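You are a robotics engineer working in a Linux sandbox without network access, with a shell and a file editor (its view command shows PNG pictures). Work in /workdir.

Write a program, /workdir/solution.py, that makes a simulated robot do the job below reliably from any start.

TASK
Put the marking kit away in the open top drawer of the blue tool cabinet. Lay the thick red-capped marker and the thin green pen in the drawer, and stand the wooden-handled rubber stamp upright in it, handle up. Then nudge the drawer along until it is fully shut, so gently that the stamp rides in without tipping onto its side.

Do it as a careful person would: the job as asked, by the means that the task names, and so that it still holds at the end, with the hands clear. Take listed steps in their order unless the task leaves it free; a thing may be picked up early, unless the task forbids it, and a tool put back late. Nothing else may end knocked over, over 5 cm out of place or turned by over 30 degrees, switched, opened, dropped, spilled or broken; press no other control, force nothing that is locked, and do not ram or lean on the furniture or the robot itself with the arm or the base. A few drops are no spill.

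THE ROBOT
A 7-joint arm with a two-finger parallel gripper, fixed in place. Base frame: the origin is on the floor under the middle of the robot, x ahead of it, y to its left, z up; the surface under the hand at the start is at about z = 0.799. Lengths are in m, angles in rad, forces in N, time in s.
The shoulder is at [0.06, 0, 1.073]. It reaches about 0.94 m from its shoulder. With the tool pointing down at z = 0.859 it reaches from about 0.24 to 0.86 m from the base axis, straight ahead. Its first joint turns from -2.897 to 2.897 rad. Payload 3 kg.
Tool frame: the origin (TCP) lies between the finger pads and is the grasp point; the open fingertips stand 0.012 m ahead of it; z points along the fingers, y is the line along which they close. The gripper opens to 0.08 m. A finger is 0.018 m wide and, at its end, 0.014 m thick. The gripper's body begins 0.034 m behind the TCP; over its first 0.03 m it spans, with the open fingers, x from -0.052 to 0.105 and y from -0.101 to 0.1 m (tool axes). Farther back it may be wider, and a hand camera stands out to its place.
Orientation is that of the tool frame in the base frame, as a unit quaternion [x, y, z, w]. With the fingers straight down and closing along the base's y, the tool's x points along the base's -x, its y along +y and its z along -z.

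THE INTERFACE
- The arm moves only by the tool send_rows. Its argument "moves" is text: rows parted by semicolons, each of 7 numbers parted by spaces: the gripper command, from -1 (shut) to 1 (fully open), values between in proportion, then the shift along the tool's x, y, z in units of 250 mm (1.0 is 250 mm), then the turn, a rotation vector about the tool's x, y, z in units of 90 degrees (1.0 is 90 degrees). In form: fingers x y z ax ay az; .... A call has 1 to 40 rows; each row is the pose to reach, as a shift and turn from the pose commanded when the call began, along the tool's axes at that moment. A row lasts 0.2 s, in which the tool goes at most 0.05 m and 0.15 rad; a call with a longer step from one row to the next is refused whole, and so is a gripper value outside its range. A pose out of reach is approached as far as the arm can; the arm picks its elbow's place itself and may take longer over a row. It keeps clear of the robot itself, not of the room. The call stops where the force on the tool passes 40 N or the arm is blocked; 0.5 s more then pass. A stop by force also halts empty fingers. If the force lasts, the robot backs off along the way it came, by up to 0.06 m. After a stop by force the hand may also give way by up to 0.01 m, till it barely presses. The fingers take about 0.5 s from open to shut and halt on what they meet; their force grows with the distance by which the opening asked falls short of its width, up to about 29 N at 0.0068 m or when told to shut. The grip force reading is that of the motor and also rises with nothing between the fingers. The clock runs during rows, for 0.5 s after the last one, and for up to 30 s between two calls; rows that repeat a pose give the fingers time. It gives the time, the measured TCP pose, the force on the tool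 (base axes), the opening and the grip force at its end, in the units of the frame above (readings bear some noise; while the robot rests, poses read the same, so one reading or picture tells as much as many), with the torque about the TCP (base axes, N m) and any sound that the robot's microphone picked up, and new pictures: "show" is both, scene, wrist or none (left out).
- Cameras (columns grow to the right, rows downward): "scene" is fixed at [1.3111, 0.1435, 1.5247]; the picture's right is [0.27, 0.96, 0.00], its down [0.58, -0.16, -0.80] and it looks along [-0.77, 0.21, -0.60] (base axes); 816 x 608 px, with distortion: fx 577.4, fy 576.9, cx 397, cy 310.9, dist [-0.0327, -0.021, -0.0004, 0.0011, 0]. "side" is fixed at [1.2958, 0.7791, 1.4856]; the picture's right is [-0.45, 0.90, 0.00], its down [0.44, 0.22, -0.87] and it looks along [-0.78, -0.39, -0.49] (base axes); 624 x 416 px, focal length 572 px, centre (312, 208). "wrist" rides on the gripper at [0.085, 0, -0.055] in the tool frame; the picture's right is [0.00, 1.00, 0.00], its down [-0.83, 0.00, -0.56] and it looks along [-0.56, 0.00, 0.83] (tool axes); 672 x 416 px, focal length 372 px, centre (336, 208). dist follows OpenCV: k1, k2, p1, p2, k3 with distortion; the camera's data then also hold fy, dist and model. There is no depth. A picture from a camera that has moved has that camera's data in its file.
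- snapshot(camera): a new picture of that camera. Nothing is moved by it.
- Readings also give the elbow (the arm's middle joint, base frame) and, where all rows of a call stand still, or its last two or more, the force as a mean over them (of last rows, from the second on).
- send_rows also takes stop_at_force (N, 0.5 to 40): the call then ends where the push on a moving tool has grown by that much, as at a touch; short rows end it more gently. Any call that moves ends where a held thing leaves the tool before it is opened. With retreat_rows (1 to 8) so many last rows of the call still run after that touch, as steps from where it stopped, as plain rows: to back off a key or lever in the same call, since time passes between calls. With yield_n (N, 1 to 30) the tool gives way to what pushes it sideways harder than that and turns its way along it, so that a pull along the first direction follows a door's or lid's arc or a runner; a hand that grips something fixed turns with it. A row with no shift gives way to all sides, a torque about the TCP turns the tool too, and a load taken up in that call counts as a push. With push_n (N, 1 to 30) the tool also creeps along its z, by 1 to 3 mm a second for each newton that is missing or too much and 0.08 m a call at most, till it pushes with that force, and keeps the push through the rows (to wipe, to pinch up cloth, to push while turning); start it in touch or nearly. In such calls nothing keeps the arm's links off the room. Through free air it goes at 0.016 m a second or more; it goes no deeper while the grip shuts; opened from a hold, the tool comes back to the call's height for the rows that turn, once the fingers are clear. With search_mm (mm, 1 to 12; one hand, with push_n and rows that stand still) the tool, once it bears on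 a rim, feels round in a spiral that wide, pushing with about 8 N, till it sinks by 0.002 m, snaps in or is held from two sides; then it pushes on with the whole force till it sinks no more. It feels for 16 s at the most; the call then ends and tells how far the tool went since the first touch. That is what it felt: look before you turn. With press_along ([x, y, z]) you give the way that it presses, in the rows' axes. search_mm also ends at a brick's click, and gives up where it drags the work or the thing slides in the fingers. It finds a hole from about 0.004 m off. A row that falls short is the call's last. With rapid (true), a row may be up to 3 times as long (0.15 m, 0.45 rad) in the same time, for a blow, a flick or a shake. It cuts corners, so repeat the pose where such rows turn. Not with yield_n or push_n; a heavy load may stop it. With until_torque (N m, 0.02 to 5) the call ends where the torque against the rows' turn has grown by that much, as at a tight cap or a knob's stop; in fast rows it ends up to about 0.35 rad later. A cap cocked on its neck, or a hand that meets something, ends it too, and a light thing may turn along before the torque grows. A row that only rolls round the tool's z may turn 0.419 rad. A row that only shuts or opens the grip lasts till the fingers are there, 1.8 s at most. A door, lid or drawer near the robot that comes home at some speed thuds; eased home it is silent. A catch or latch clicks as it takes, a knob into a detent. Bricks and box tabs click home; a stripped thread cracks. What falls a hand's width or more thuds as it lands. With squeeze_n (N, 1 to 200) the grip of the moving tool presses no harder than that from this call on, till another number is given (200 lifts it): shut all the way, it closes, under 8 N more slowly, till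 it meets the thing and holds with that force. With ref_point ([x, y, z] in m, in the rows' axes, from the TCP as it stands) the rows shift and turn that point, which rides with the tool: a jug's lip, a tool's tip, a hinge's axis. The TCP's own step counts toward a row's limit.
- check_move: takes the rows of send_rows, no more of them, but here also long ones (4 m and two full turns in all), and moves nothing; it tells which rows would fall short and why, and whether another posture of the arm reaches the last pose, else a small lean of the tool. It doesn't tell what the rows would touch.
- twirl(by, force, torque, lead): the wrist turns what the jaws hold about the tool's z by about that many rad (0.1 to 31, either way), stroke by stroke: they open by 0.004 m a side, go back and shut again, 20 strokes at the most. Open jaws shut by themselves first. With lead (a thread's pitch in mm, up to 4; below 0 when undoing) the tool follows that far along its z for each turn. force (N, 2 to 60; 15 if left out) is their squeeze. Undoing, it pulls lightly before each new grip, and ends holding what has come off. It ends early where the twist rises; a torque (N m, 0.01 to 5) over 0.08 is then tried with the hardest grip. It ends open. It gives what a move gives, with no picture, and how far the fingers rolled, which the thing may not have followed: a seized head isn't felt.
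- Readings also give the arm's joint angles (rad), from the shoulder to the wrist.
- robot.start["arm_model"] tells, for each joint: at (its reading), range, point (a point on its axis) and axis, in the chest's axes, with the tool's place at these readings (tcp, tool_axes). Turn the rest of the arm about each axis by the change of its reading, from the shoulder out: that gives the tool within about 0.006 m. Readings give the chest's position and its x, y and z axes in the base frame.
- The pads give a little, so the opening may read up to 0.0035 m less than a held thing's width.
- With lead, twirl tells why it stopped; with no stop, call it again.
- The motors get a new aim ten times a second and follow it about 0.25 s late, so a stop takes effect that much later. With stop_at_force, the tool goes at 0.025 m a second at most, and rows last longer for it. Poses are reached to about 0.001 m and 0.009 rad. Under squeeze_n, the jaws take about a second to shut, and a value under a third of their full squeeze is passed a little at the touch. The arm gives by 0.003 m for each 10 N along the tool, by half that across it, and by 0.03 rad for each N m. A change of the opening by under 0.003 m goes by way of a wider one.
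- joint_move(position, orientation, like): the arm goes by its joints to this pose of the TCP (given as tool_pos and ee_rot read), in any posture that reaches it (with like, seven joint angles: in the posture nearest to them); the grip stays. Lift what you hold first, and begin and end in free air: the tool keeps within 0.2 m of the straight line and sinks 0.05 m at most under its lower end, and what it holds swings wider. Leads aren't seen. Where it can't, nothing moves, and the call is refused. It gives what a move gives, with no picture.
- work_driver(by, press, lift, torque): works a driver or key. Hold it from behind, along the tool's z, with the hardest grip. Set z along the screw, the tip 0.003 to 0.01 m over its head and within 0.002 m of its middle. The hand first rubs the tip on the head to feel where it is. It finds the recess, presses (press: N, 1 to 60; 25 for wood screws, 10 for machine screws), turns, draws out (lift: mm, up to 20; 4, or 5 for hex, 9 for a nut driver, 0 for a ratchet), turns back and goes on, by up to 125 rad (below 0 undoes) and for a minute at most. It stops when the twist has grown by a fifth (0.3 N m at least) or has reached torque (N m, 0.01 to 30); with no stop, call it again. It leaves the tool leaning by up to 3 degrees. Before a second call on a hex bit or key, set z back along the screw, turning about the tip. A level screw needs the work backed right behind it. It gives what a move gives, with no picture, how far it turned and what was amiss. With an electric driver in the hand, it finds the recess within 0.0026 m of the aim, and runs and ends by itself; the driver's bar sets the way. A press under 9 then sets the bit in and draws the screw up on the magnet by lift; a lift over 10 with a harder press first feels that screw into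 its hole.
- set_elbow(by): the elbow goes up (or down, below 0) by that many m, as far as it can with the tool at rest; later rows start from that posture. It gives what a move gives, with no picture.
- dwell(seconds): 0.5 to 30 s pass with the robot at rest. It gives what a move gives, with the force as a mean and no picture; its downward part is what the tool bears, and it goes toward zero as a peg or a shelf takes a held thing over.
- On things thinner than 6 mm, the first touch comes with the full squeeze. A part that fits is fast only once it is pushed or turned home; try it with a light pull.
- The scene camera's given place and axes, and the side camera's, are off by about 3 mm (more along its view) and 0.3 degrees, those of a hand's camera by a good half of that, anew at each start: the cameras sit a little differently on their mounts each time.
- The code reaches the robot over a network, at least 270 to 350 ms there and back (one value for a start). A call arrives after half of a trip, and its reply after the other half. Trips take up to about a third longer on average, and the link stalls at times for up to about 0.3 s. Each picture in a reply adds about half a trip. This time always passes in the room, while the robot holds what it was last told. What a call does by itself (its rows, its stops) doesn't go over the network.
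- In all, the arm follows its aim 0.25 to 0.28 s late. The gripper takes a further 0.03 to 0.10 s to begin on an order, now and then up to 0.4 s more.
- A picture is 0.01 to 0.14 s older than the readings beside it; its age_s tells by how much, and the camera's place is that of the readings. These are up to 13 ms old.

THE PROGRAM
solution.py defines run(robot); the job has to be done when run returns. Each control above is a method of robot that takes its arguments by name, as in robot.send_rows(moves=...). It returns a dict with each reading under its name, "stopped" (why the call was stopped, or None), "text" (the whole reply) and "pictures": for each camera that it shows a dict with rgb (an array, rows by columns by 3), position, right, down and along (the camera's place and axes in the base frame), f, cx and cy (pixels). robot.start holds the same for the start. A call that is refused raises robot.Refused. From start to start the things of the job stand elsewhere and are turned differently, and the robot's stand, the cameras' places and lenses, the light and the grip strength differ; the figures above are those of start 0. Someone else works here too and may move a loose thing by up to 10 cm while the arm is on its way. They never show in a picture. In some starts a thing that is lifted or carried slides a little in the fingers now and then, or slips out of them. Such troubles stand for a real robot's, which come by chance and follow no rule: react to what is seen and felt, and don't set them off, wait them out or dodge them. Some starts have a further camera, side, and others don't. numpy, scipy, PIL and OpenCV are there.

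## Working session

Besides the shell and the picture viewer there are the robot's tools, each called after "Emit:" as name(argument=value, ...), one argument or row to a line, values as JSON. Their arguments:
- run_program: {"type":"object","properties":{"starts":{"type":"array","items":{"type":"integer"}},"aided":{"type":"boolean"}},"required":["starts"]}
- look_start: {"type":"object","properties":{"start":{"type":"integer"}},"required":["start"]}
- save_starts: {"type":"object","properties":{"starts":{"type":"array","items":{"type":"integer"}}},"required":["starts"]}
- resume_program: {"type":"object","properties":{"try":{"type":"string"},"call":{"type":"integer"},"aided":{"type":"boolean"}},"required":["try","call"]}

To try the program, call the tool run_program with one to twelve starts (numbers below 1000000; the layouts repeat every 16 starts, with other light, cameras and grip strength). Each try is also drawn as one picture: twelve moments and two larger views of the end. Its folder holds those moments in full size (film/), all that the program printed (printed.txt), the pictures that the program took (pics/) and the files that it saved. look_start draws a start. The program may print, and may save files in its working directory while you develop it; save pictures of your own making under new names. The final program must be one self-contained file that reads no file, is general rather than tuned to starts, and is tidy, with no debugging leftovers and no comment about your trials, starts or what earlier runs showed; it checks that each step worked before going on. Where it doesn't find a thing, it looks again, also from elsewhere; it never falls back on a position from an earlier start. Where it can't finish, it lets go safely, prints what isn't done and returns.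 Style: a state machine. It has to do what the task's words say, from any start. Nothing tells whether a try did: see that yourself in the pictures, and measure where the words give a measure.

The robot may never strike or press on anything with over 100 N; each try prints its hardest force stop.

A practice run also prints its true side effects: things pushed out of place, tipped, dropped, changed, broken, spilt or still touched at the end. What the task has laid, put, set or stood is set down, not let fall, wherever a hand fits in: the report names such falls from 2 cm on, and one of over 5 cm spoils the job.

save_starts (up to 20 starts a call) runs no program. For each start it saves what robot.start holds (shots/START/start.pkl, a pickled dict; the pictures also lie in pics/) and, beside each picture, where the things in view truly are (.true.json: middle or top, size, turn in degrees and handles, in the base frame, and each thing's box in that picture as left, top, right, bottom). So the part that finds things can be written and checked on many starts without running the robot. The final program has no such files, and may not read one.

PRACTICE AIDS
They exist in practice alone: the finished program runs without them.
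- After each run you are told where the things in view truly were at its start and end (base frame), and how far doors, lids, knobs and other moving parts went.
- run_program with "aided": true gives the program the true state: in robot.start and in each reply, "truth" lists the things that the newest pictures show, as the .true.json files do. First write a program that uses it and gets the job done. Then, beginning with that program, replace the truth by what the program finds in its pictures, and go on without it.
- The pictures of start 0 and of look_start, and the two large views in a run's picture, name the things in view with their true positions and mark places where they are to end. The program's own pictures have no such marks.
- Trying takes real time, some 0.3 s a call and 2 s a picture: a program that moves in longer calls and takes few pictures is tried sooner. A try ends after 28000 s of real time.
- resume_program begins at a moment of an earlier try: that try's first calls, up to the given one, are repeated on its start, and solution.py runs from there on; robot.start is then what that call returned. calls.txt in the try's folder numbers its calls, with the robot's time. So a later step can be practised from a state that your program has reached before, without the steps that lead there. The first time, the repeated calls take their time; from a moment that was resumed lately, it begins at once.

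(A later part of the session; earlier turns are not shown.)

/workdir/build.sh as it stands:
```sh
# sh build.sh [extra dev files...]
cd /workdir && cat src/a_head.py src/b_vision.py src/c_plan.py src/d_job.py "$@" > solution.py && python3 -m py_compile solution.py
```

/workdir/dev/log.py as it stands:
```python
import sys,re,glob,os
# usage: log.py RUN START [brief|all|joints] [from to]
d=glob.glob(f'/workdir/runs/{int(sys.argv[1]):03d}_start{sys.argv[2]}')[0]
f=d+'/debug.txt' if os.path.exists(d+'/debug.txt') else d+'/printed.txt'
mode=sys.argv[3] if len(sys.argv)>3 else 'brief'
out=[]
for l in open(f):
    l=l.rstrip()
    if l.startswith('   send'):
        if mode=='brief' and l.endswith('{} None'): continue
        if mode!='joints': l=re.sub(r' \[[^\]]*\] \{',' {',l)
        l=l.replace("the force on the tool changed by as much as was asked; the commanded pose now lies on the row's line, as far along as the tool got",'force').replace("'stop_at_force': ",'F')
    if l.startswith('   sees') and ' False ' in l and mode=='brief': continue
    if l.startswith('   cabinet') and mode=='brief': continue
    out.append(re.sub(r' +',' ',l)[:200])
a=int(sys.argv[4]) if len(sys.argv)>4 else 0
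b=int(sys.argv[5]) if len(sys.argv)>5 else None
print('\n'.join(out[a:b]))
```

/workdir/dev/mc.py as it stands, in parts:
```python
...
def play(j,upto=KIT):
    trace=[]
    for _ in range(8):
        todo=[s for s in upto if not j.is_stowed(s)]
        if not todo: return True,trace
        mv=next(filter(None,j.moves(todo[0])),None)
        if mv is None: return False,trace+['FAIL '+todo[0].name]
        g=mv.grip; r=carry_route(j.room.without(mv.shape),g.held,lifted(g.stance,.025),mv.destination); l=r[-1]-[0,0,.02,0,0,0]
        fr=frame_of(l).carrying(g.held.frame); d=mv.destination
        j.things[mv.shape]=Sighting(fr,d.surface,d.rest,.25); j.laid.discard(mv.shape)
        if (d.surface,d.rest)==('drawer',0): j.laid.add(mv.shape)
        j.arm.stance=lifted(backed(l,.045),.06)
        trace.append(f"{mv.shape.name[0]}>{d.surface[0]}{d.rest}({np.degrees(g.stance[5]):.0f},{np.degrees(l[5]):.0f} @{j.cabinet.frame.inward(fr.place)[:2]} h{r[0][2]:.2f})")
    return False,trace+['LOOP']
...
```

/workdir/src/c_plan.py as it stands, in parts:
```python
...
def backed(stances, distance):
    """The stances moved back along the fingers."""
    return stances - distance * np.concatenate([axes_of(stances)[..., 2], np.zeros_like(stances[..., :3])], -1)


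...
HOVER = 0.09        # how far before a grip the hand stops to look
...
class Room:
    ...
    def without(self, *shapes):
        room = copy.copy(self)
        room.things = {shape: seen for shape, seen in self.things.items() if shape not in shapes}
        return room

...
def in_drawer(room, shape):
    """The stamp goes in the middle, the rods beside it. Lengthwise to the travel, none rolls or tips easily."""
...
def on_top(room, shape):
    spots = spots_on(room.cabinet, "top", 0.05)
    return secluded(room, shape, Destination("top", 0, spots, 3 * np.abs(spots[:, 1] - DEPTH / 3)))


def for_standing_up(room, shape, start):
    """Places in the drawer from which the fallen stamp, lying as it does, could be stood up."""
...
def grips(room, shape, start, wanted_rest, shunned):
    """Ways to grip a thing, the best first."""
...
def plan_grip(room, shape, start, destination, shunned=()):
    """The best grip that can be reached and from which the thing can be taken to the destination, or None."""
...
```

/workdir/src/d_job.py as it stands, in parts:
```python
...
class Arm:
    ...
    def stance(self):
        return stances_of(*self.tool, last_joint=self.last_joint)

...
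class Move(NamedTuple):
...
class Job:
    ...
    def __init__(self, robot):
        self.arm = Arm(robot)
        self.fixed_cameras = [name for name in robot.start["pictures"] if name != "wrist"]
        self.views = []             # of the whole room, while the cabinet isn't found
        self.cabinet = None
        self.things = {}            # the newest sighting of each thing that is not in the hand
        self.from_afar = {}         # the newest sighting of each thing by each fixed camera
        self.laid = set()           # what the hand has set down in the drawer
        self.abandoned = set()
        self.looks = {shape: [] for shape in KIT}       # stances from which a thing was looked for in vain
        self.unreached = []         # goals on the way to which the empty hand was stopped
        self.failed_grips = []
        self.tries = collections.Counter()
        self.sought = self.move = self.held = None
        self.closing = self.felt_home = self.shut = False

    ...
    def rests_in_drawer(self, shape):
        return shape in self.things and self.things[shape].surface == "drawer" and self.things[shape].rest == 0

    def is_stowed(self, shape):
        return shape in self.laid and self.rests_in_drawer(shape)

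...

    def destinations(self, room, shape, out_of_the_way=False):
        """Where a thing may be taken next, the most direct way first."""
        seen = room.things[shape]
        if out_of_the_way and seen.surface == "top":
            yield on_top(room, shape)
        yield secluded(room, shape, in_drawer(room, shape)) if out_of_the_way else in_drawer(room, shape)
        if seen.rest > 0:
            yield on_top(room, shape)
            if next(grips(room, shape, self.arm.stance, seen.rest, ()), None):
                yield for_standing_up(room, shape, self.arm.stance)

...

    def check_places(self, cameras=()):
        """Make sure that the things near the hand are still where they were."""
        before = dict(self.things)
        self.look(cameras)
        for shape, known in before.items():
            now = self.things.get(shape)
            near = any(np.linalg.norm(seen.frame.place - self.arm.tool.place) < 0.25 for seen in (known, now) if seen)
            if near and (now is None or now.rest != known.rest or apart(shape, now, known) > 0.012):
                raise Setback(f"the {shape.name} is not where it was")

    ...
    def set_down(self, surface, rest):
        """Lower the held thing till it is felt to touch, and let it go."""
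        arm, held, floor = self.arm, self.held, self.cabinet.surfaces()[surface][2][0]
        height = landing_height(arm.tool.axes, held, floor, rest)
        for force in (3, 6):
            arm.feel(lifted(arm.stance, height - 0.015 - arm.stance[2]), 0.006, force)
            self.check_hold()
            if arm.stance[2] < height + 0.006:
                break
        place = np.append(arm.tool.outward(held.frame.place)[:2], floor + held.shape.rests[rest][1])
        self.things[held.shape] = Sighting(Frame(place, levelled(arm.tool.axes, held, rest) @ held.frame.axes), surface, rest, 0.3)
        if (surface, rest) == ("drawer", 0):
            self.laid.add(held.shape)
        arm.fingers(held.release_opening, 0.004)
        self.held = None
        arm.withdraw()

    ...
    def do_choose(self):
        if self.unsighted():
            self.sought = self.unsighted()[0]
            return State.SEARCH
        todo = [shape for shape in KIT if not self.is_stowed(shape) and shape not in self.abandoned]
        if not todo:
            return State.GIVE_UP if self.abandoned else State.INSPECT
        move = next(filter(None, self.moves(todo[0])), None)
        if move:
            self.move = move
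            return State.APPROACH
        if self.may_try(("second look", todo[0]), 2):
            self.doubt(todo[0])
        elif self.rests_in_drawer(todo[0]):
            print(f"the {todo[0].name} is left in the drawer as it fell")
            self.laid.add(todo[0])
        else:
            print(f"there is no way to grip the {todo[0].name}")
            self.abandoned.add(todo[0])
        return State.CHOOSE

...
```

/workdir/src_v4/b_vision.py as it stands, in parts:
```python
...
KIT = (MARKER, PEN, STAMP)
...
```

Emit:
run_program(
  starts=[200,201,202,203,204,205,206,207,208,209,210,211],
)

```text
start 200: the program ran to its end; ended at 224 s after 92 calls; force stops 0; side effects: none; picture: runs/012_start200/film.png
truly, at the start (base frame, m): marker pen middle [0.346, 0.604, 0.969], turned -163.0 degrees; top tool cabinet drawer inside top [0.5, 0.249, 0.799], turned 0.0 degrees; pen middle [0.252, 0.551, 0.965], turned 94.0 degrees; rubber stamp middle [0.323, 0.785, 0.999], turned -2.0 degrees; top tool cabinet drawer middle [0.5, 0.149, 0.841], slid to 0.36 (shut 0.0, open 0.375)
truly, at the end (base frame, m): marker pen middle [0.649, 0.579, 0.808], turned -90.0 degrees; pen middle [0.564, 0.575, 0.804], turned 90.0 degrees; rubber stamp middle [0.472, 0.578, 0.838], turned 91.0 degrees; top tool cabinet drawer middle [0.5, 0.509, 0.841], slid to -0.0 (shut 0.0, open 0.375); polishing cloth middle [0.53, 0.62, 0.961]; lab beaker middle [0.73, 0.536, 1.007], turned 90.0 degrees; measuring jug middle [0.71, 0.7, 1.032], turned 90.0 degrees; second tool cabinet drawer middle [0.5, 0.509, 0.694], slid to 0.0 (shut 0.0, open 0.375)
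truly, parts that move: top tool cabinet drawer slides from 0 (shut) to 375 (open) mm: 360 at the start, -0 to 360 on the way, -0 at the end; second tool cabinet drawer slides from 0 (shut) to 375 (open) mm: 0 at the start, 0 to 0 on the way, 0 at the end; third tool cabinet drawer slides from 0 (shut) to 375 (open) mm: 0 at the start, 0 to 0 on the way, 0 at the end
The kit is put away and the drawer is shut.

start 201: the program ran to its end; ended at 253 s after 92 calls; force stops 0; side effects: none; picture: runs/012_start201/film.png
truly, at the start (base frame, m): marker pen middle [0.284, 0.753, 0.969], turned -84.0 degrees; top tool cabinet drawer inside top [0.4, 0.349, 0.799], turned 0.0 degrees; pen middle [0.334, 0.518, 0.965], turned -165.0 degrees; rubber stamp middle [0.247, 0.894, 0.999], turned -36.0 degrees; top tool cabinet drawer middle [0.4, 0.249, 0.841], slid to 0.36 (shut 0.0, open 0.375); polishing cloth middle [0.431, 0.72, 0.961]
truly, at the end (base frame, m): marker pen middle [0.549, 0.703, 0.808], turned -90.0 degrees; pen middle [0.248, 0.705, 0.804], turned -105.0 degrees; rubber stamp middle [0.397, 0.67, 0.838], turned 89.0 degrees; top tool cabinet drawer middle [0.4, 0.609, 0.841], slid to -0.0 (shut 0.0, open 0.375); polishing cloth middle [0.431, 0.72, 0.961]; lab beaker middle [0.691, 0.61, 1.007], turned 90.0 degrees; measuring jug middle [0.61, 0.8, 1.032], turned 90.0 degrees; second tool cabinet drawer middle [0.4, 0.609, 0.694], slid to 0.0 (shut 0.0, open 0.375)
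truly, parts that move: top tool cabinet drawer slides from 0 (shut) to 375 (open) mm: 360 at the start, -0 to 360 on the way, -0 at the end; second tool cabinet drawer slides from 0 (shut) to 375 (open) mm: 0 at the start, 0 to 0 on the way, 0 at the end; third tool cabinet drawer slides from 0 (shut) to 375 (open) mm: 0 at the start, 0 to 0 on the way, 0 at the end
The kit is put away and the drawer is shut.

start 202: the program ran to its end; ended at 425 s after 167 calls; force stops 0; side effects: none; picture: runs/012_start202/film.png
truly, at the start (base frame, m): marker pen middle [0.52, 0.566, 0.969], turned 2.0 degrees; top tool cabinet drawer inside top [0.65, 0.199, 0.799], turned 0.0 degrees; pen middle [0.38, 0.434, 0.965], turned -125.0 degrees; rubber stamp middle [0.494, 0.711, 0.999], turned -149.0 degrees; top tool cabinet drawer middle [0.65, 0.099, 0.841], slid to 0.36 (shut 0.0, open 0.375); parts bin middle [-0.18, 0.54, 1.293], turned 0.0 degrees
truly, at the end (base frame, m): marker pen middle [0.803, 0.526, 0.808], turned 90.0 degrees; pen middle [0.502, 0.527, 0.804], turned -90.0 degrees; rubber stamp middle [0.596, 0.535, 0.838], turned 166.0 degrees; top tool cabinet drawer middle [0.65, 0.459, 0.841], slid to -0.0 (shut 0.0, open 0.375); polishing cloth middle [0.68, 0.57, 0.961]; lab beaker middle [0.926, 0.461, 1.007], turned 90.0 degrees; measuring jug middle [0.86, 0.65, 1.032], turned 90.0 degrees; second tool cabinet drawer middle [0.65, 0.459, 0.694], slid to 0.0 (shut 0.0, open 0.375)
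truly, parts that move: top tool cabinet drawer slides from 0 (shut) to 375 (open) mm: 360 at the start, -0 to 360 on the way, -0 at the end; second tool cabinet drawer slides from 0 (shut) to 375 (open) mm: 0 at the start, 0 to 0 on the way, 0 at the end; third tool cabinet drawer slides from 0 (shut) to 375 (open) mm: 0 at the start, 0 to 0 on the way, 0 at the end
carry: the move was stopped in row 9: the held thing left the tool; th
carry: the move was stopped in row 9: the held thing left the tool; th
The kit is put away and the drawer is shut.

start 203: the program ran to its end; ended at 218 s after 90 calls; force stops 0; side effects: none; picture: runs/012_start203/film.png
truly, at the start (base frame, m): marker pen middle [0.63, 0.385, 0.969], turned 57.0 degrees; top tool cabinet drawer inside top [0.636, 0.07, 0.799], turned -45.0 degrees; pen middle [0.624, 0.467, 0.965], turned 59.0 degrees; rubber stamp middle [0.816, 0.401, 0.999], turned 142.0 degrees; top tool cabinet drawer middle [0.565, -0.001, 0.841], slid to 0.36 (shut 0.0, open 0.375)
truly, at the end (base frame, m): marker pen middle [0.972, 0.192, 0.808], turned 45.0 degrees; pen middle [0.783, 0.423, 0.804], turned 45.0 degrees; rubber stamp middle [0.86, 0.298, 0.838], turned -135.0 degrees; top tool cabinet drawer middle [0.82, 0.254, 0.841], slid to -0.0 (shut 0.0, open 0.375); lab beaker middle [0.953, 0.122, 1.007], turned 45.0 degrees; polishing cloth middle [0.92, 0.31, 0.961]; measuring jug middle [1.103, 0.24, 1.032], turned 45.0 degrees; second tool cabinet drawer middle [0.82, 0.254, 0.694], slid to 0.0 (shut 0.0, open 0.375)
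truly, parts that move: top tool cabinet drawer slides from 0 (shut) to 375 (open) mm: 360 at the start, -0 to 360 on the way, -0 at the end; second tool cabinet drawer slides from 0 (shut) to 375 (open) mm: 0 at the start, 0 to 0 on the way, 0 at the end; third tool cabinet drawer slides from 0 (shut) to 375 (open) mm: 0 at the start, 0 to 0 on the way, 0 at the end
The kit is put away and the drawer is shut.

start 204: the program ran to its end; ended at 230 s after 89 calls; force stops 0; side effects: none; picture: runs/012_start204/film.png
truly, at the start (base frame, m): marker pen middle [0.771, 0.073, 0.969], turned -121.0 degrees; top tool cabinet drawer inside top [0.6, -0.248, 0.799], turned -45.0 degrees; pen middle [0.596, 0.081, 0.965], turned 159.0 degrees; rubber stamp middle [0.786, 0.34, 0.999], turned 103.0 degrees; top tool cabinet drawer middle [0.529, -0.319, 0.841], slid to 0.36 (shut 0.0, open 0.375)
truly, at the end (base frame, m): marker pen middle [0.941, -0.122, 0.808], turned -135.0 degrees; pen middle [0.751, 0.113, 0.804], turned -135.0 degrees; rubber stamp middle [0.835, -0.018, 0.838], turned -149.0 degrees; top tool cabinet drawer middle [0.784, -0.065, 0.841], slid to -0.0 (shut 0.0, open 0.375); polishing cloth middle [0.884, -0.008, 0.961]; lab beaker middle [0.982, -0.261, 1.007], turned 45.0 degrees; measuring jug middle [1.068, -0.078, 1.032], turned 45.0 degrees; second tool cabinet drawer middle [0.784, -0.065, 0.694], slid to 0.0 (shut 0.0, open 0.375)
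truly, parts that move: top tool cabinet drawer slides from 0 (shut) to 375 (open) mm: 360 at the start, -0 to 360 on the way, -0 at the end; second tool cabinet drawer slides from 0 (shut) to 375 (open) mm: 0 at the start, 0 to 0 on the way, 0 at the end
The kit is put away and the drawer is shut.

start 205: the program ran to its end; ended at 247 s after 102 calls; force stops 1, the hardest at 40 N; side effects: none; picture: runs/012_start205/film.png
truly, at the start (base frame, m): marker pen middle [0.527, -0.429, 0.969], turned -158.0 degrees; top tool cabinet drawer inside top [0.299, -0.55, 0.799], turned -90.0 degrees; pen middle [0.549, -0.315, 0.965], turned 158.0 degrees; rubber stamp middle [0.852, -0.258, 0.999], turned -38.0 degrees; top tool cabinet drawer middle [0.199, -0.55, 0.841], slid to 0.36 (shut 0.0, open 0.375)
truly, at the end (base frame, m): marker pen middle [0.624, -0.7, 0.808], turned 180.0 degrees; pen middle [0.654, -0.398, 0.804], turned 180.0 degrees; rubber stamp middle [0.626, -0.549, 0.838], turned 0.0 degrees; top tool cabinet drawer middle [0.559, -0.55, 0.841], slid to -0.0 (shut 0.0, open 0.375); polishing cloth middle [0.67, -0.581, 0.961]; lab beaker middle [0.56, -0.844, 1.007], turned 0.0 degrees; measuring jug middle [0.75, -0.76, 1.032], turned 0.0 degrees; second tool cabinet drawer middle [0.559, -0.55, 0.694], slid to 0.0 (shut 0.0, open 0.375)
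truly, parts that move: top tool cabinet drawer slides from 0 (shut) to 375 (open) mm: 360 at the start, -0 to 360 on the way, -0 at the end; second tool cabinet drawer slides from 0 (shut) to 375 (open) mm: 0 at the start, 0 to 0 on the way, 0 at the end
grip: the pen is not where it was
The kit is put away and the drawer is shut.

start 206: the program ran to its end; ended at 256 s after 110 calls; force stops 0; side effects: none; picture: runs/012_start206/film.png
truly, at the start (base frame, m): marker pen middle [0.49, 0.796, 0.969], turned 76.0 degrees; top tool cabinet drawer inside top [0.6, 0.349, 0.799], turned 0.0 degrees; pen middle [0.465, 0.538, 0.965], turned -176.0 degrees; rubber stamp middle [0.412, 0.718, 0.999], turned 13.0 degrees; top tool cabinet drawer middle [0.6, 0.249, 0.841], slid to 0.36 (shut 0.0, open 0.375)
truly, at the end (base frame, m): marker pen middle [0.451, 0.737, 0.808], turned 119.0 degrees; pen middle [0.748, 0.675, 0.804], turned 90.0 degrees; rubber stamp middle [0.599, 0.678, 0.838], turned 89.0 degrees; top tool cabinet drawer middle [0.6, 0.609, 0.841], slid to -0.0 (shut 0.0, open 0.375); polishing cloth middle [0.631, 0.72, 0.961]; lab beaker middle [0.803, 0.61, 1.007], turned 90.0 degrees; measuring jug middle [0.81, 0.8, 1.032], turned 90.0 degrees; second tool cabinet drawer middle [0.6, 0.609, 0.694], slid to 0.0 (shut 0.0, open 0.375)
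truly, parts that move: top tool cabinet drawer slides from 0 (shut) to 375 (open) mm: 360 at the start, -0 to 360 on the way, -0 at the end; second tool cabinet drawer slides from 0 (shut) to 375 (open) mm: 0 at the start, 0 to 0 on the way, 0 at the end; third tool cabinet drawer slides from 0 (shut) to 375 (open) mm: 0 at the start, 0 to 0 on the way, 0 at the end
The kit is put away and the drawer is shut.

start 207: the program ran to its end; ended at 467 s after 212 calls; force stops 0; side effects: none; picture: runs/012_start207/film.png
truly, at the start (base frame, m): marker pen middle [0.234, 0.749, 0.969], turned 148.0 degrees; top tool cabinet drawer inside top [0.35, 0.549, 0.799], turned 0.0 degrees; pen middle [0.129, 0.78, 0.965], turned 90.0 degrees; rubber stamp middle [0.12, 0.898, 0.999], turned -126.0 degrees; top tool cabinet drawer middle [0.35, 0.449, 0.841], slid to 0.36 (shut 0.0, open 0.375)
truly, at the end (base frame, m): marker pen middle [0.505, 0.879, 0.808], turned 90.0 degrees; pen middle [0.213, 0.884, 0.803], turned -96.0 degrees; rubber stamp middle [0.353, 0.88, 0.838], turned 90.0 degrees; top tool cabinet drawer middle [0.35, 0.809, 0.841], slid to -0.0 (shut 0.0, open 0.375); polishing cloth middle [0.381, 0.92, 0.961]; lab beaker middle [0.619, 0.81, 1.007], turned 90.0 degrees; measuring jug middle [0.56, 1.0, 1.032], turned 90.0 degrees; second tool cabinet drawer middle [0.35, 0.809, 0.694], slid to 0.0 (shut 0.0, open 0.375)
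truly, parts that move: top tool cabinet drawer slides from 0 (shut) to 375 (open) mm: 360 at the start, -0 to 360 on the way, -0 at the end; second tool cabinet drawer slides from 0 (shut) to 375 (open) mm: 0 at the start, 0 to 0 on the way, 0 at the end
carry: the move was stopped in row 2: the held thing left the tool; th
carry: the move was stopped in row 22: the held thing left the tool; t
carry: the move was stopped in row 11: the held thing left the tool; t
grip: the pen is not where it was
The kit is put away and the drawer is shut.

start 208: the program ran to its end; ended at 219 s after 88 calls; force stops 0; side effects: none; picture: runs/012_start208/film.png
truly, at the start (base frame, m): marker pen middle [0.431, 0.718, 0.969], turned -65.0 degrees; top tool cabinet drawer inside top [0.55, 0.299, 0.799], turned 0.0 degrees; pen middle [0.275, 0.706, 0.965], turned -102.0 degrees; rubber stamp middle [0.434, 0.602, 0.999], turned -72.0 degrees; top tool cabinet drawer middle [0.55, 0.199, 0.841], slid to 0.36 (shut 0.0, open 0.375)
truly, at the end (base frame, m): marker pen middle [0.701, 0.654, 0.808], turned -90.0 degrees; pen middle [0.402, 0.655, 0.804], turned -90.0 degrees; rubber stamp middle [0.553, 0.625, 0.838], turned -91.0 degrees; top tool cabinet drawer middle [0.55, 0.559, 0.841], slid to -0.0 (shut 0.0, open 0.375); lab beaker middle [0.73, 0.56, 1.007], turned 90.0 degrees; polishing cloth middle [0.581, 0.67, 0.961]; measuring jug middle [0.76, 0.75, 1.032], turned 90.0 degrees; second tool cabinet drawer middle [0.55, 0.559, 0.694], slid to 0.0 (shut 0.0, open 0.375)
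truly, parts that move: top tool cabinet drawer slides from 0 (shut) to 375 (open) mm: 360 at the start, -0 to 360 on the way, -0 at the end; second tool cabinet drawer slides from 0 (shut) to 375 (open) mm: 0 at the start, 0 to 0 on the way, 0 at the end; third tool cabinet drawer slides from 0 (shut) to 375 (open) mm: 0 at the start, 0 to 0 on the way, 0 at the end
The kit is put away and the drawer is shut.

start 209: the program ran to its end; ended at 241 s after 105 calls; force stops 0; side effects: none; picture: runs/012_start209/film.png
truly, at the start (base frame, m): marker pen middle [0.809, -0.41, 0.969], turned 158.0 degrees; top tool cabinet drawer inside top [0.299, -0.55, 0.799], turned -90.0 degrees; pen middle [0.576, -0.382, 0.965], turned 109.0 degrees; rubber stamp middle [0.657, -0.442, 0.999], turned -119.0 degrees; top tool cabinet drawer middle [0.199, -0.55, 0.841], slid to 0.36 (shut 0.0, open 0.375)
truly, at the end (base frame, m): marker pen middle [0.585, -0.701, 0.808], turned 180.0 degrees; pen middle [0.656, -0.4, 0.804], turned 180.0 degrees; rubber stamp middle [0.626, -0.551, 0.838], turned -179.0 degrees; top tool cabinet drawer middle [0.559, -0.55, 0.841], slid to -0.0 (shut 0.0, open 0.375); polishing cloth middle [0.67, -0.581, 0.961]; lab beaker middle [0.592, -0.78, 1.007], turned 0.0 degrees; measuring jug middle [0.75, -0.76, 1.032], turned 0.0 degrees; second tool cabinet drawer middle [0.559, -0.55, 0.694], slid to 0.0 (shut 0.0, open 0.375)
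truly, parts that move: top tool cabinet drawer slides from 0 (shut) to 375 (open) mm: 360 at the start, -0 to 360 on the way, -0 at the end; second tool cabinet drawer slides from 0 (shut) to 375 (open) mm: 0 at the start, 0 to 0 on the way, 0 at the end
grip: the marker is not where it was
The kit is put away and the drawer is shut.

start 210: the program ran to its end; ended at 234 s after 91 calls; force stops 0; side effects: none; picture: runs/012_start210/film.png
truly, at the start (base frame, m): marker pen middle [0.292, 0.614, 0.969], turned -105.0 degrees; top tool cabinet drawer inside top [0.4, 0.349, 0.799], turned 0.0 degrees; pen middle [0.093, 0.627, 0.965], turned -84.0 degrees; rubber stamp middle [0.29, 0.846, 0.999], turned -91.0 degrees; top tool cabinet drawer middle [0.4, 0.249, 0.841], slid to 0.36 (shut 0.0, open 0.375); polishing cloth middle [0.43, 0.72, 0.961]
truly, at the end (base frame, m): marker pen middle [0.55, 0.68, 0.808], turned -90.0 degrees; pen middle [0.459, 0.708, 0.804], turned -90.0 degrees; rubber stamp middle [0.371, 0.708, 0.838], turned -75.0 degrees; top tool cabinet drawer middle [0.4, 0.609, 0.841], slid to -0.0 (shut 0.0, open 0.375); polishing cloth middle [0.43, 0.72, 0.961]; lab beaker middle [0.63, 0.654, 1.007], turned 90.0 degrees; measuring jug middle [0.61, 0.8, 1.032], turned 90.0 degrees; second tool cabinet drawer middle [0.4, 0.609, 0.694], slid to 0.0 (shut 0.0, open 0.375)
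truly, parts that move: top tool cabinet drawer slides from 0 (shut) to 375 (open) mm: 360 at the start, -0 to 360 on the way, -0 at the end; second tool cabinet drawer slides from 0 (shut) to 375 (open) mm: 0 at the start, 0 to 0 on the way, 0 at the end; third tool cabinet drawer slides from 0 (shut) to 375 (open) mm: 0 at the start, 0 to 0 on the way, 0 at the end
The kit is put away and the drawer is shut.

start 211: the program ran to its end; ended at 231 s after 90 calls; force stops 0; side effects: none; picture: runs/012_start211/film.png
truly, at the start (base frame, m): marker pen middle [0.407, 0.686, 0.969], turned -11.0 degrees; top tool cabinet drawer inside top [0.55, 0.399, 0.799], turned 0.0 degrees; pen middle [0.28, 0.619, 0.965], turned 96.0 degrees; rubber stamp middle [0.273, 0.718, 0.999], turned 180.0 degrees; top tool cabinet drawer middle [0.55, 0.299, 0.841], slid to 0.36 (shut 0.0, open 0.375)
truly, at the end (base frame, m): marker pen middle [0.399, 0.73, 0.808], turned -90.0 degrees; pen middle [0.702, 0.728, 0.804], turned 90.0 degrees; rubber stamp middle [0.552, 0.729, 0.838], turned 90.0 degrees; top tool cabinet drawer middle [0.55, 0.659, 0.841], slid to -0.0 (shut 0.0, open 0.375); lab beaker middle [0.726, 0.66, 1.007], turned 90.0 degrees; polishing cloth middle [0.581, 0.77, 0.961]; measuring jug middle [0.76, 0.85, 1.032], turned 90.0 degrees; second tool cabinet drawer middle [0.55, 0.659, 0.694], slid to 0.0 (shut 0.0, open 0.375)
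truly, parts that move: top tool cabinet drawer slides from 0 (shut) to 375 (open) mm: 360 at the start, -0 to 360 on the way, -0 at the end; third tool cabinet drawer slides from 0 (shut) to 375 (open) mm: 0 at the start, 0 to 0 on the way, 0 at the end; second tool cabinet drawer slides from 0 (shut) to 375 (open) mm: 0 at the start, 0 to 0 on the way, 0 at the end
The kit is put away and the drawer is shut.
```

```bash
cd /workdir && python3 dev/log.py 12 205 all | grep -n -B14 -A8 -i "40 N\|passe" | cut -c1-230 | head -80; cat dev/mc_*.txt
```

```text
92- cabinet [ 0.4365 -0.5503 4.7094] None 1450
93- send #50 101.3 10 [0.6145, -0.3346, 0.9811] [-0.3, -0.6, 0.5] 0.0318 0.0 {F5} None
94- sees marker False drawer 0 [ 0.2652 -0.7008 0.808 ] 180 0.17 [0. 0.]
95- sees pen True top 0 [ 0.6158 -0.3352 0.965 ] 157 0.13 [0.9 0.94]
96- sees stamp False top 0 [ 0.8512 -0.2561 1.024 ] 141 0.51 [0. 0.]
97- cabinet [ 0.4365 -0.5503 4.7094] None 1450
98- send #52 106.0 14 [0.6147, -0.3346, 0.9724] [-0.2, 0.2, 0.8] 0.0318 0.1 {F3} stopped in row 14: force
99- send #53 108.7 7 [0.6146, -0.3348, 0.9724] [0.2, -0.5, -0.3] 0.009 30.1 {} None
100- send #54 110.5 5 [0.6145, -0.3347, 0.9973] [0.1, 0.3, 0.2] 0.009 29.6 {} None
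101-CARRY #54 pen>drawer0
102- send #55 111.9 2 [0.6147, -0.3346, 1.0152] [0.1, -0.9, 0.7] 0.009 29.7 {} None
103- send #56 116.4 18 [0.2962, -0.4008, 1.0154] [0.3, -0.4, 0.3] 0.009 30.1 {} None
104- send #57 119.6 11 [0.2965, -0.3993, 0.8313] [0.8, -0.4, 0.3] 0.009 30.3 {} None
105-SET_DOWN #57 pen>drawer0
106: send #58 124.2 30 [0.2969, -0.399, 0.8113] [-0.6, 0.8, 0.0] 0.009 30.3 {F3} stopped in row 19: the force on the tool passed its limit at 40 N (the readings are from after the stop); the commanded pos
107- send #59 126.1 5 [0.297, -0.3991, 0.8112] [0.7, -0.8, 0.3] 0.0276 0.1 {} None
108- send #60 128.5 7 [0.2972, -0.3983, 0.8562] [0.6, -0.4, -0.5] 0.0276 0.1 {} None
109- send #61 130.6 6 [0.2967, -0.399, 0.9164] [0.1, -1.0, 0.5] 0.0276 0.2 {} None
110- send #62 132.5 3 [0.2967, -0.399, 0.9163] [0.2, -0.4, -0.3] 0.0798 0.0 {} None
111- sees marker False drawer 0 [ 0.2652 -0.7008 0.808 ] 180 0.17 [0. 0.]
112- sees pen True drawer 0 [ 0.2971 -0.399 0.804 ] 180 0.2 [0.93 1. ]
113- sees stamp False top 0 [ 0.8512 -0.2561 1.024 ] 141 0.51 [0. 0.]
114- cabinet [ 0.4365 -0.5503 4.7094] None 1450
17 stamp [ 0.21 -0.28] dir -159 r0.76 FAIL stamp 3s
fallen 31 of 32
2 stamp [-0.14 -0.23] dir -67 r0.32 p>d0(8,8 @[ 0.   -0.17] h0.84) p>d0(8,8 @[ 0.   -0.17] h0.84) p>d0(8,8 @[ 0.   -0.17] h0.84) p>d0(8,8 @[ 0.   -0.17] h0.84) p>d0(8,8 @[ 0.   -0.17] h0.84) p>d0(8,8 @[ 0.   -0.17] h0.84) p>d0(8,8 @[ 0.   -0.17] h0.84) p>d0(8,8 @[ 0.   -0.17] h0.84) LOOP 561s
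3 stamp [-0.25 -0.25] dir -72 r0.37 FAIL stamp 2s
4 stamp [ 0.27 -0.15] dir 36 r0.75 FAIL stamp 2s
5 stamp [-0.13 -0.32] dir -177 r0.37 FAIL stamp 2s
```

```bash
cd /workdir && python3 dev/log.py 12 207 brief | cut -c1-170 | head -150
```

```text
LOCATE #0
SURVEY #0
 sees marker True top 0 [0.2351 0.7492 0.969 ] 147 0.45 [0.95 1. ]
 sees pen True top 0 [0.13 0.7824 0.965 ] 90 0.45 [0.95 1. ]
 sees stamp True top 0 [0.1234 0.8953 1.024 ] 53 0.5 [0.99 1. ]
CHOOSE #2
APPROACH #2 marker>drawer0
 sees marker True top 0 [0.2341 0.7495 0.969 ] 147 0.2 [0.92 1. ]
 sees pen True top 0 [0.1315 0.7814 0.965 ] 90 0.24 [0.77 1. ]
 sees stamp True top 0 [0.1234 0.8953 1.024 ] 53 0.5 [0.93 0.56]
CHOOSE #6
GRIP #6 marker>drawer0
 grip [ 0.232 0.751 0.973 2.573 -0. 0. ] 0.039 [0.003 0. 0.004]
 sees marker True top 0 [0.2332 0.75 0.969 ] 147 0.17 [0.91 1. ]
 sees pen True top 0 [0.1315 0.7814 0.965 ] 90 0.24 [0.86 0.42]
 send #12 24.2 10 [0.2305, 0.7513, 0.9808] [0.1, -0.8, -0.8] 0.0389 0.1 {F5} None
 sees marker True top 0 [0.2324 0.7506 0.969 ] 147 0.14 [0.91 0.93]
 send #14 27.8 10 [0.2316, 0.751, 0.974] [-0.4, -0.1, -0.1] 0.0389 0.1 {F3} None
CARRY #16 marker>drawer0
SET_DOWN #19 marker>drawer0
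 send #20 48.4 29 [0.5041, 0.5224, 0.811] [0.2, 0.4, 0.2] 0.0156 31.9 {F3} stopped in row 21: force
 sees marker True drawer 0 [0.5056 0.5205 0.808 ] 90 0.21 [0.94 1. ]
CHOOSE #25
APPROACH #25 pen>drawer0
 sees pen True top 0 [0.1295 0.7824 0.965 ] 90 0.17 [0.92 1. ]
 sees stamp True top 0 [0.1224 0.8973 1.024 ] 53 0.25 [0.94 0.9 ]
CHOOSE #30
GRIP #30 pen>drawer0
 grip [ 0.13 0.781 0.974 1.571 -0. -0.145] 0.032 [-0. 0. 0.009]
 sees pen True top 0 [0.1295 0.7834 0.965 ] 90 0.12 [0.92 1. ]
 sees stamp True top 0 [0.1224 0.8973 1.024 ] 53 0.25 [0.92 0.46]
 send #36 75.9 10 [0.1293, 0.7801, 0.9825] [-0.3, 0.1, 0.2] 0.032 0.1 {F5} None
 sees pen True top 0 [0.129 0.7834 0.965 ] 90 0.1 [0.91 1. ]
 send #38 80.6 15 [0.1291, 0.78, 0.9735] [-0.9, -0.7, 0.9] 0.032 0.6 {F3} stopped in row 15: force
CARRY #40 pen>drawer0
SET_DOWN #44 pen>drawer0
 send #45 105.4 29 [0.2059, 0.522, 0.8128] [0.1, -0.2, 1.2] 0.0087 31.7 {F3} stopped in row 19: force
 sees pen True drawer 0 [0.2048 0.5199 0.804 ] -105 0.18 [0.92 0.95]
CHOOSE #50
APPROACH #50 stamp>drawer0
 send #54 123.0 set_elbow [0.1048, 0.8382, 1.0861] [-0.4, -0.2, 0.5] 0.0798 0.0 {'by': 0.026243911056101243} None
 sees stamp True top 0 [0.1198 0.898 1.024 ] 53 0.2 [0.99 1. ]
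CHOOSE #56
GRIP #56 stamp>drawer0
 grip [ 0.12 0.9 1.022 4.408 -0. 0.785] 0.066 [-0. 0. -0.003]
 sees stamp True top 0 [0.12 0.8991 1.024 ] 54 0.16 [0.99 1. ]
 send #62 134.1 10 [0.1194, 0.8945, 1.028] [0.0, -0.9, -0.8] 0.0662 0.1 {F5} None
 sees stamp True top 0 [0.1202 0.9002 1.024 ] 53 0.14 [0.97 1. ]
 send #64 138.0 11 [0.1207, 0.8999, 1.0211] [0.0, 0.2, -0.4] 0.0662 0.1 {F3} None
CARRY #66 stamp>drawer0
 send #68 146.1 37 [0.1199, 0.8991, 1.0653] [0.0, 0.4, -0.4] 0.0 22.2 {} stopped in row 2: the held thing left the tool; the commanded pose is now the measured one
PRINT carry: the move was stopped in row 2: the held thing left the tool; the commanded pose is now the measured one
RECOVER #68
 sees stamp True top 0 [0.113 0.9096 1.024 ] 56 0.27 [1. 1.]
CHOOSE #75
APPROACH #75 stamp>drawer0
 sees stamp True top 0 [0.1129 0.9085 1.024 ] 55 0.2 [0.98 1. ]
CHOOSE #78
GRIP #78 stamp>drawer0
 grip [ 0.114 0.911 1.022 4.273 -0. 0.96 ] 0.066 [-0. 0. -0.003]
 sees stamp True top 0 [0.1134 0.9093 1.024 ] 56 0.16 [0.99 1. ]
 send #84 169.3 9 [0.1106, 0.9041, 1.0271] [0.4, -0.4, 0.1] 0.0658 0.1 {F5} None
 sees stamp True top 0 [0.1136 0.9104 1.024 ] 57 0.14 [0.99 0.9 ]
 send #86 173.2 12 [0.1138, 0.9106, 1.0223] [1.1, -0.3, -0.4] 0.0658 0.0 {F3} None
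CARRY #88 stamp>drawer0
 send #90 185.3 34 [0.267, 0.6235, 1.0655] [1.2, -1.0, 1.4] 0.0001 25.3 {} stopped in row 22: the held thing left the tool; the commanded pose is now the measured one
PRINT carry: the move was stopped in row 22: the held thing left the tool; the commanded pose is now the measured one
RECOVER #90
 sees marker True drawer 0 [0.5076 0.5215 0.808 ] 90 0.53 [0.9 1. ]
 sees pen True drawer 0 [0.2102 0.5236 0.804 ] -106 0.46 [0.95 0.9 ]
CHOOSE #97
SEARCH #97 stamp
 sees pen True drawer 0 [0.2076 0.5242 0.804 ] -105 0.45 [0.84 1. ]
 sees stamp True top 1 [0.2315 0.7734 0.9735] 176 0.24 [0.96 1. ]
CHOOSE #101
APPROACH #101 stamp>drawer1
 sees stamp True top 1 [0.2325 0.7733 0.9735] 176 0.15 [0.91 1. ]
CHOOSE #104
GRIP #104 stamp>drawer1
 grip [ 0.232 0.773 0.974 1.501 -0. -0.145] 0.048 [-0. -0. 0.001]
 sees stamp True top 1 [0.232 0.7729 0.9735] 175 0.11 [0.87 1. ]
 send #109 222.9 10 [0.2326, 0.7715, 0.982] [-0.1, -0.5, -0.3] 0.0478 0.0 {F5} None
 sees stamp True top 1 [0.2324 0.7718 0.9735] 176 0.08 [0.8 1. ]
 send #111 227.4 11 [0.2324, 0.7729, 0.9739] [1.0, 0.0, 0.0] 0.0478 0.0 {F3} None
CARRY #113 stamp>drawer1
 send #116 243.1 11 [0.3536, 0.5199, 0.835] [0.7, -0.6, -0.5] 0.0 22.6 {} stopped in row 11: the held thing left the tool; the commanded pose is now the measured one hear
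PRINT carry: the move was stopped in row 11: the held thing left the tool; the commanded pose is now the measured one
RECOVER #116
 sees marker True drawer 0 [0.5036 0.5185 0.808 ] 90 0.31 [0.89 1. ]
CHOOSE #123
SEARCH #123 stamp
 sees pen True drawer 0 [0.2076 0.5242 0.804 ] -105 0.45 [0.53 1. ]
 sees stamp True drawer 1 [0.1855 0.5032 0.8125] -73 0.24 [0.94 1. ]
CHOOSE #129
APPROACH #129 stamp>drawer1
 sees pen True drawer 0 [0.2076 0.5242 0.804 ] -105 0.45 [0.34 1. ]
 sees stamp True drawer 1 [0.1864 0.5076 0.8125] -75 0.18 [0.92 1. ]
CHOOSE #132
 cpu do_approach 4.2
GRIP #132 stamp>drawer1
 grip [ 0.245 0.499 0.812 1.83 -0. 0. ] 0.03 [-0.023 0.055 -0. ]
 sees pen NONE
 sees stamp NONE
PRINT grip: the pen is not where it was
RECOVER #137
 sees pen True drawer 0 [0.2136 0.5246 0.804 ] -97 0.24 [0.74 1. ]
 sees stamp True drawer 1 [0.1995 0.5415 0.8125] -87 0.24 [0.92 1. ]
CHOOSE #144
APPROACH #144 stamp>drawer1
 sees pen True drawer 0 [0.2136 0.5246 0.804 ] -97 0.24 [0.74 1. ]
 sees stamp True drawer 1 [0.1995 0.542 0.8125] -88 0.18 [0.92 1. ]
CHOOSE #147
 cpu do_approach 4.4
GRIP #147 stamp>drawer1
 grip [ 0.255 0.521 0.812 1.61 -0. 0. ] 0.03 [-0.023 0.055 -0. ]
 sees pen True drawer 0 [0.2136 0.5246 0.804 ] -97 0.24 [0.78 0.72]
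 sees stamp True drawer 1 [0.1999 0.5425 0.8125] -89 0.15 [0.89 0.88]
 send #153 315.8 10 [0.2553, 0.5207, 0.8211] [-0.5, 0.3, -0.3] 0.0299 0.0 {F5} None
 sees pen True drawer 0 [0.2136 0.5246 0.804 ] -97 0.24 [0.79 0.59]
 send #155 319.7 11 [0.2546, 0.5213, 0.8122] [0.1, 0.7, 0.1] 0.0299 0.1 {F3} None
CARRY #157 stamp>drawer1
SET_DOWN #160 stamp>drawer1
 send #161 333.8 30 [0.4098, 0.4977, 0.8123] [0.5, -1.1, 0.1] 0.0168 28.7 {F3} stopped in row 19: force
 sees marker True drawer 0 [0.5046 0.5215 0.808 ] 90 0.24 [0.95 0.97]
 sees pen True drawer 0 [0.2136 0.5246 0.804 ] -97 0.24 [0.71 0.38]
 sees stamp True drawer 1 [0.3568 0.5195 0.8125] -90 0.19 [0.93 1. ]
CHOOSE #166
APPROACH #166 stamp>drawer0
 sees stamp True drawer 1 [0.3533 0.5205 0.8125] -90 0.18 [0.9 1. ]
CHOOSE #171
GRIP #171 stamp>drawer0
 grip [ 0.351 0.52 0.815 3.143 -0. 0.698] 0.054 [0. 0. 0.003]
 sees stamp True drawer 1 [0.3533 0.5205 0.8125] -90 0.14 [0.88 1. ]
 send #177 366.5 10 [0.3458, 0.5205, 0.8207] [0.0, 0.6, -0.3] 0.0537 0.1 {F5} None
 sees stamp True drawer 1 [0.3543 0.5205 0.8125] -90 0.1 [0.86 1. ]
 send #179 370.4 10 [0.3517, 0.5203, 0.8153] [-0.5, -0.8, 0.0] 0.0537 0.1 {F3} None
CARRY #181 stamp>drawer0
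SET_DOWN #184 stamp>drawer0
 held fit None [0.69 0.94]
 send #186 390.3 29 [0.358, 0.5205, 0.8652] [-0.6, 0.0, 0.2] 0.025 31.4 {F3} stopped in row 18: force
CHOOSE #191
SEARCH #191 stamp
 sees pen True drawer 0 [0.2164 0.5244 0.804 ] -96 0.31 [0.94 1. ]
 sees stamp True drawer 0 [0.354 0.5214 0.863 ] 90 0.24 [0.98 1. ]
CHOOSE #197
INSPECT #197
 sees marker True drawer 0 [0.5066 0.5195 0.808 ] 90 0.53 [0.95 1. ]
 sees pen True drawer 0 [0.2182 0.5224 0.804 ] -96 0.5 [0.97 1. ]
 sees stamp True drawer 0 [0.3561 0.5195 0.863 ] 93 0.47 [0.98 1. ]
NUDGE #200
```

```bash
cd /workdir && pkill -f dev/mc.py; pkill -f "for m in"; sleep 1; pkill -f dev/mc.py; cp src_v4/c_plan.py src/c_plan.py && python3 - <<'E'
p='src/d_job.py'; s=open(p).read()
old=s[s.index('    def destinations(self'):s.index('    def check_places')]
new='''    def destinations(self, room, shape):
        """Where a thing may be taken next, the most direct way first."""
        yield in_drawer(room, shape)
        rest = room.things[shape].rest
        if rest > 0:
            yield on_top(room, shape)
            if next(grips(room, shape, self.arm.stance, rest, ()), None):
                yield for_standing_up(room, shape, self.arm.stance)

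    def plan(self, room, shape, destinations=None):
        shunned = self.failed_grips + [backed(stance, -HOVER) for stance in self.unreached]
        if self.tries[shape] < self.MOST_GRIPS:
            for destination in destinations or self.destinations(room, shape):
                grip = plan_grip(room, shape, self.arm.stance, destination, shunned)
                if grip:
                    return Move(shape, room.things[shape], grip, destination)
        return None

    def moves(self, shape):
        """Plans for a thing, and then for what is in its way; None for each that can't be made."""
        room = self.room
        yield self.plan(room, shape)
        if self.rests_in_drawer(shape):
            return
        others = [other for other in room.things if other is not shape]
        for blockers in (*([other] for other in others), others):
            if self.plan(room.without(*blockers), shape):
                for other in blockers:
                    yield self.plan(room, other, [on_top(room, other)])
                    if not self.is_stowed(other):
                        yield self.plan(room, other)

'''
s=s.replace(old,new)
s=s.replace('''        self.laid = set()           # what''','''        self.order = list(KIT)      # a thing for which room is being made comes first
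        self.laid = set()           # what''')
s=s.replace('''        todo = [shape for shape in KIT if not self.is_stowed(shape) and shape not in self.abandoned]
''','''        todo = [shape for shape in self.order if not self.is_stowed(shape) and shape not in self.abandoned]
''')
s=s.replace('''        if move:
            self.move = move
''','''        if move:
            if move.shape is not todo[0]:
                self.order.sort(key=lambda shape: shape is not todo[0])
            self.move = move
''')
s=s.replace("height - 0.015 - arm.stance[2]), 0.006, force)","height - 0.01 - arm.stance[2]), 0.004, force)")
open(p,'w').write(s)
p='dev/mc.py'; s=open(p).read()
s=s.replace("todo=[s for s in upto if not j.is_stowed(s)]","todo=[s for s in j.order if s in upto and not j.is_stowed(s)]")
s=s.replace("        g=mv.grip; r=","        if mv.shape is not todo[0]: j.order.sort(key=lambda s: s is not todo[0])\n        g=mv.grip; r=")
open(p,'w').write(s)
E
sh build.sh dev/debug_tail.py && (OMP_NUM_THREADS=1 nohup sh -c 'for m in fallen2 fallentop; do python3 dev/mc.py $m 0 32 > dev/mc_$m.txt 2>&1; done' >/dev/null 2>&1 &) ; echo ok
```

```text
ok
```

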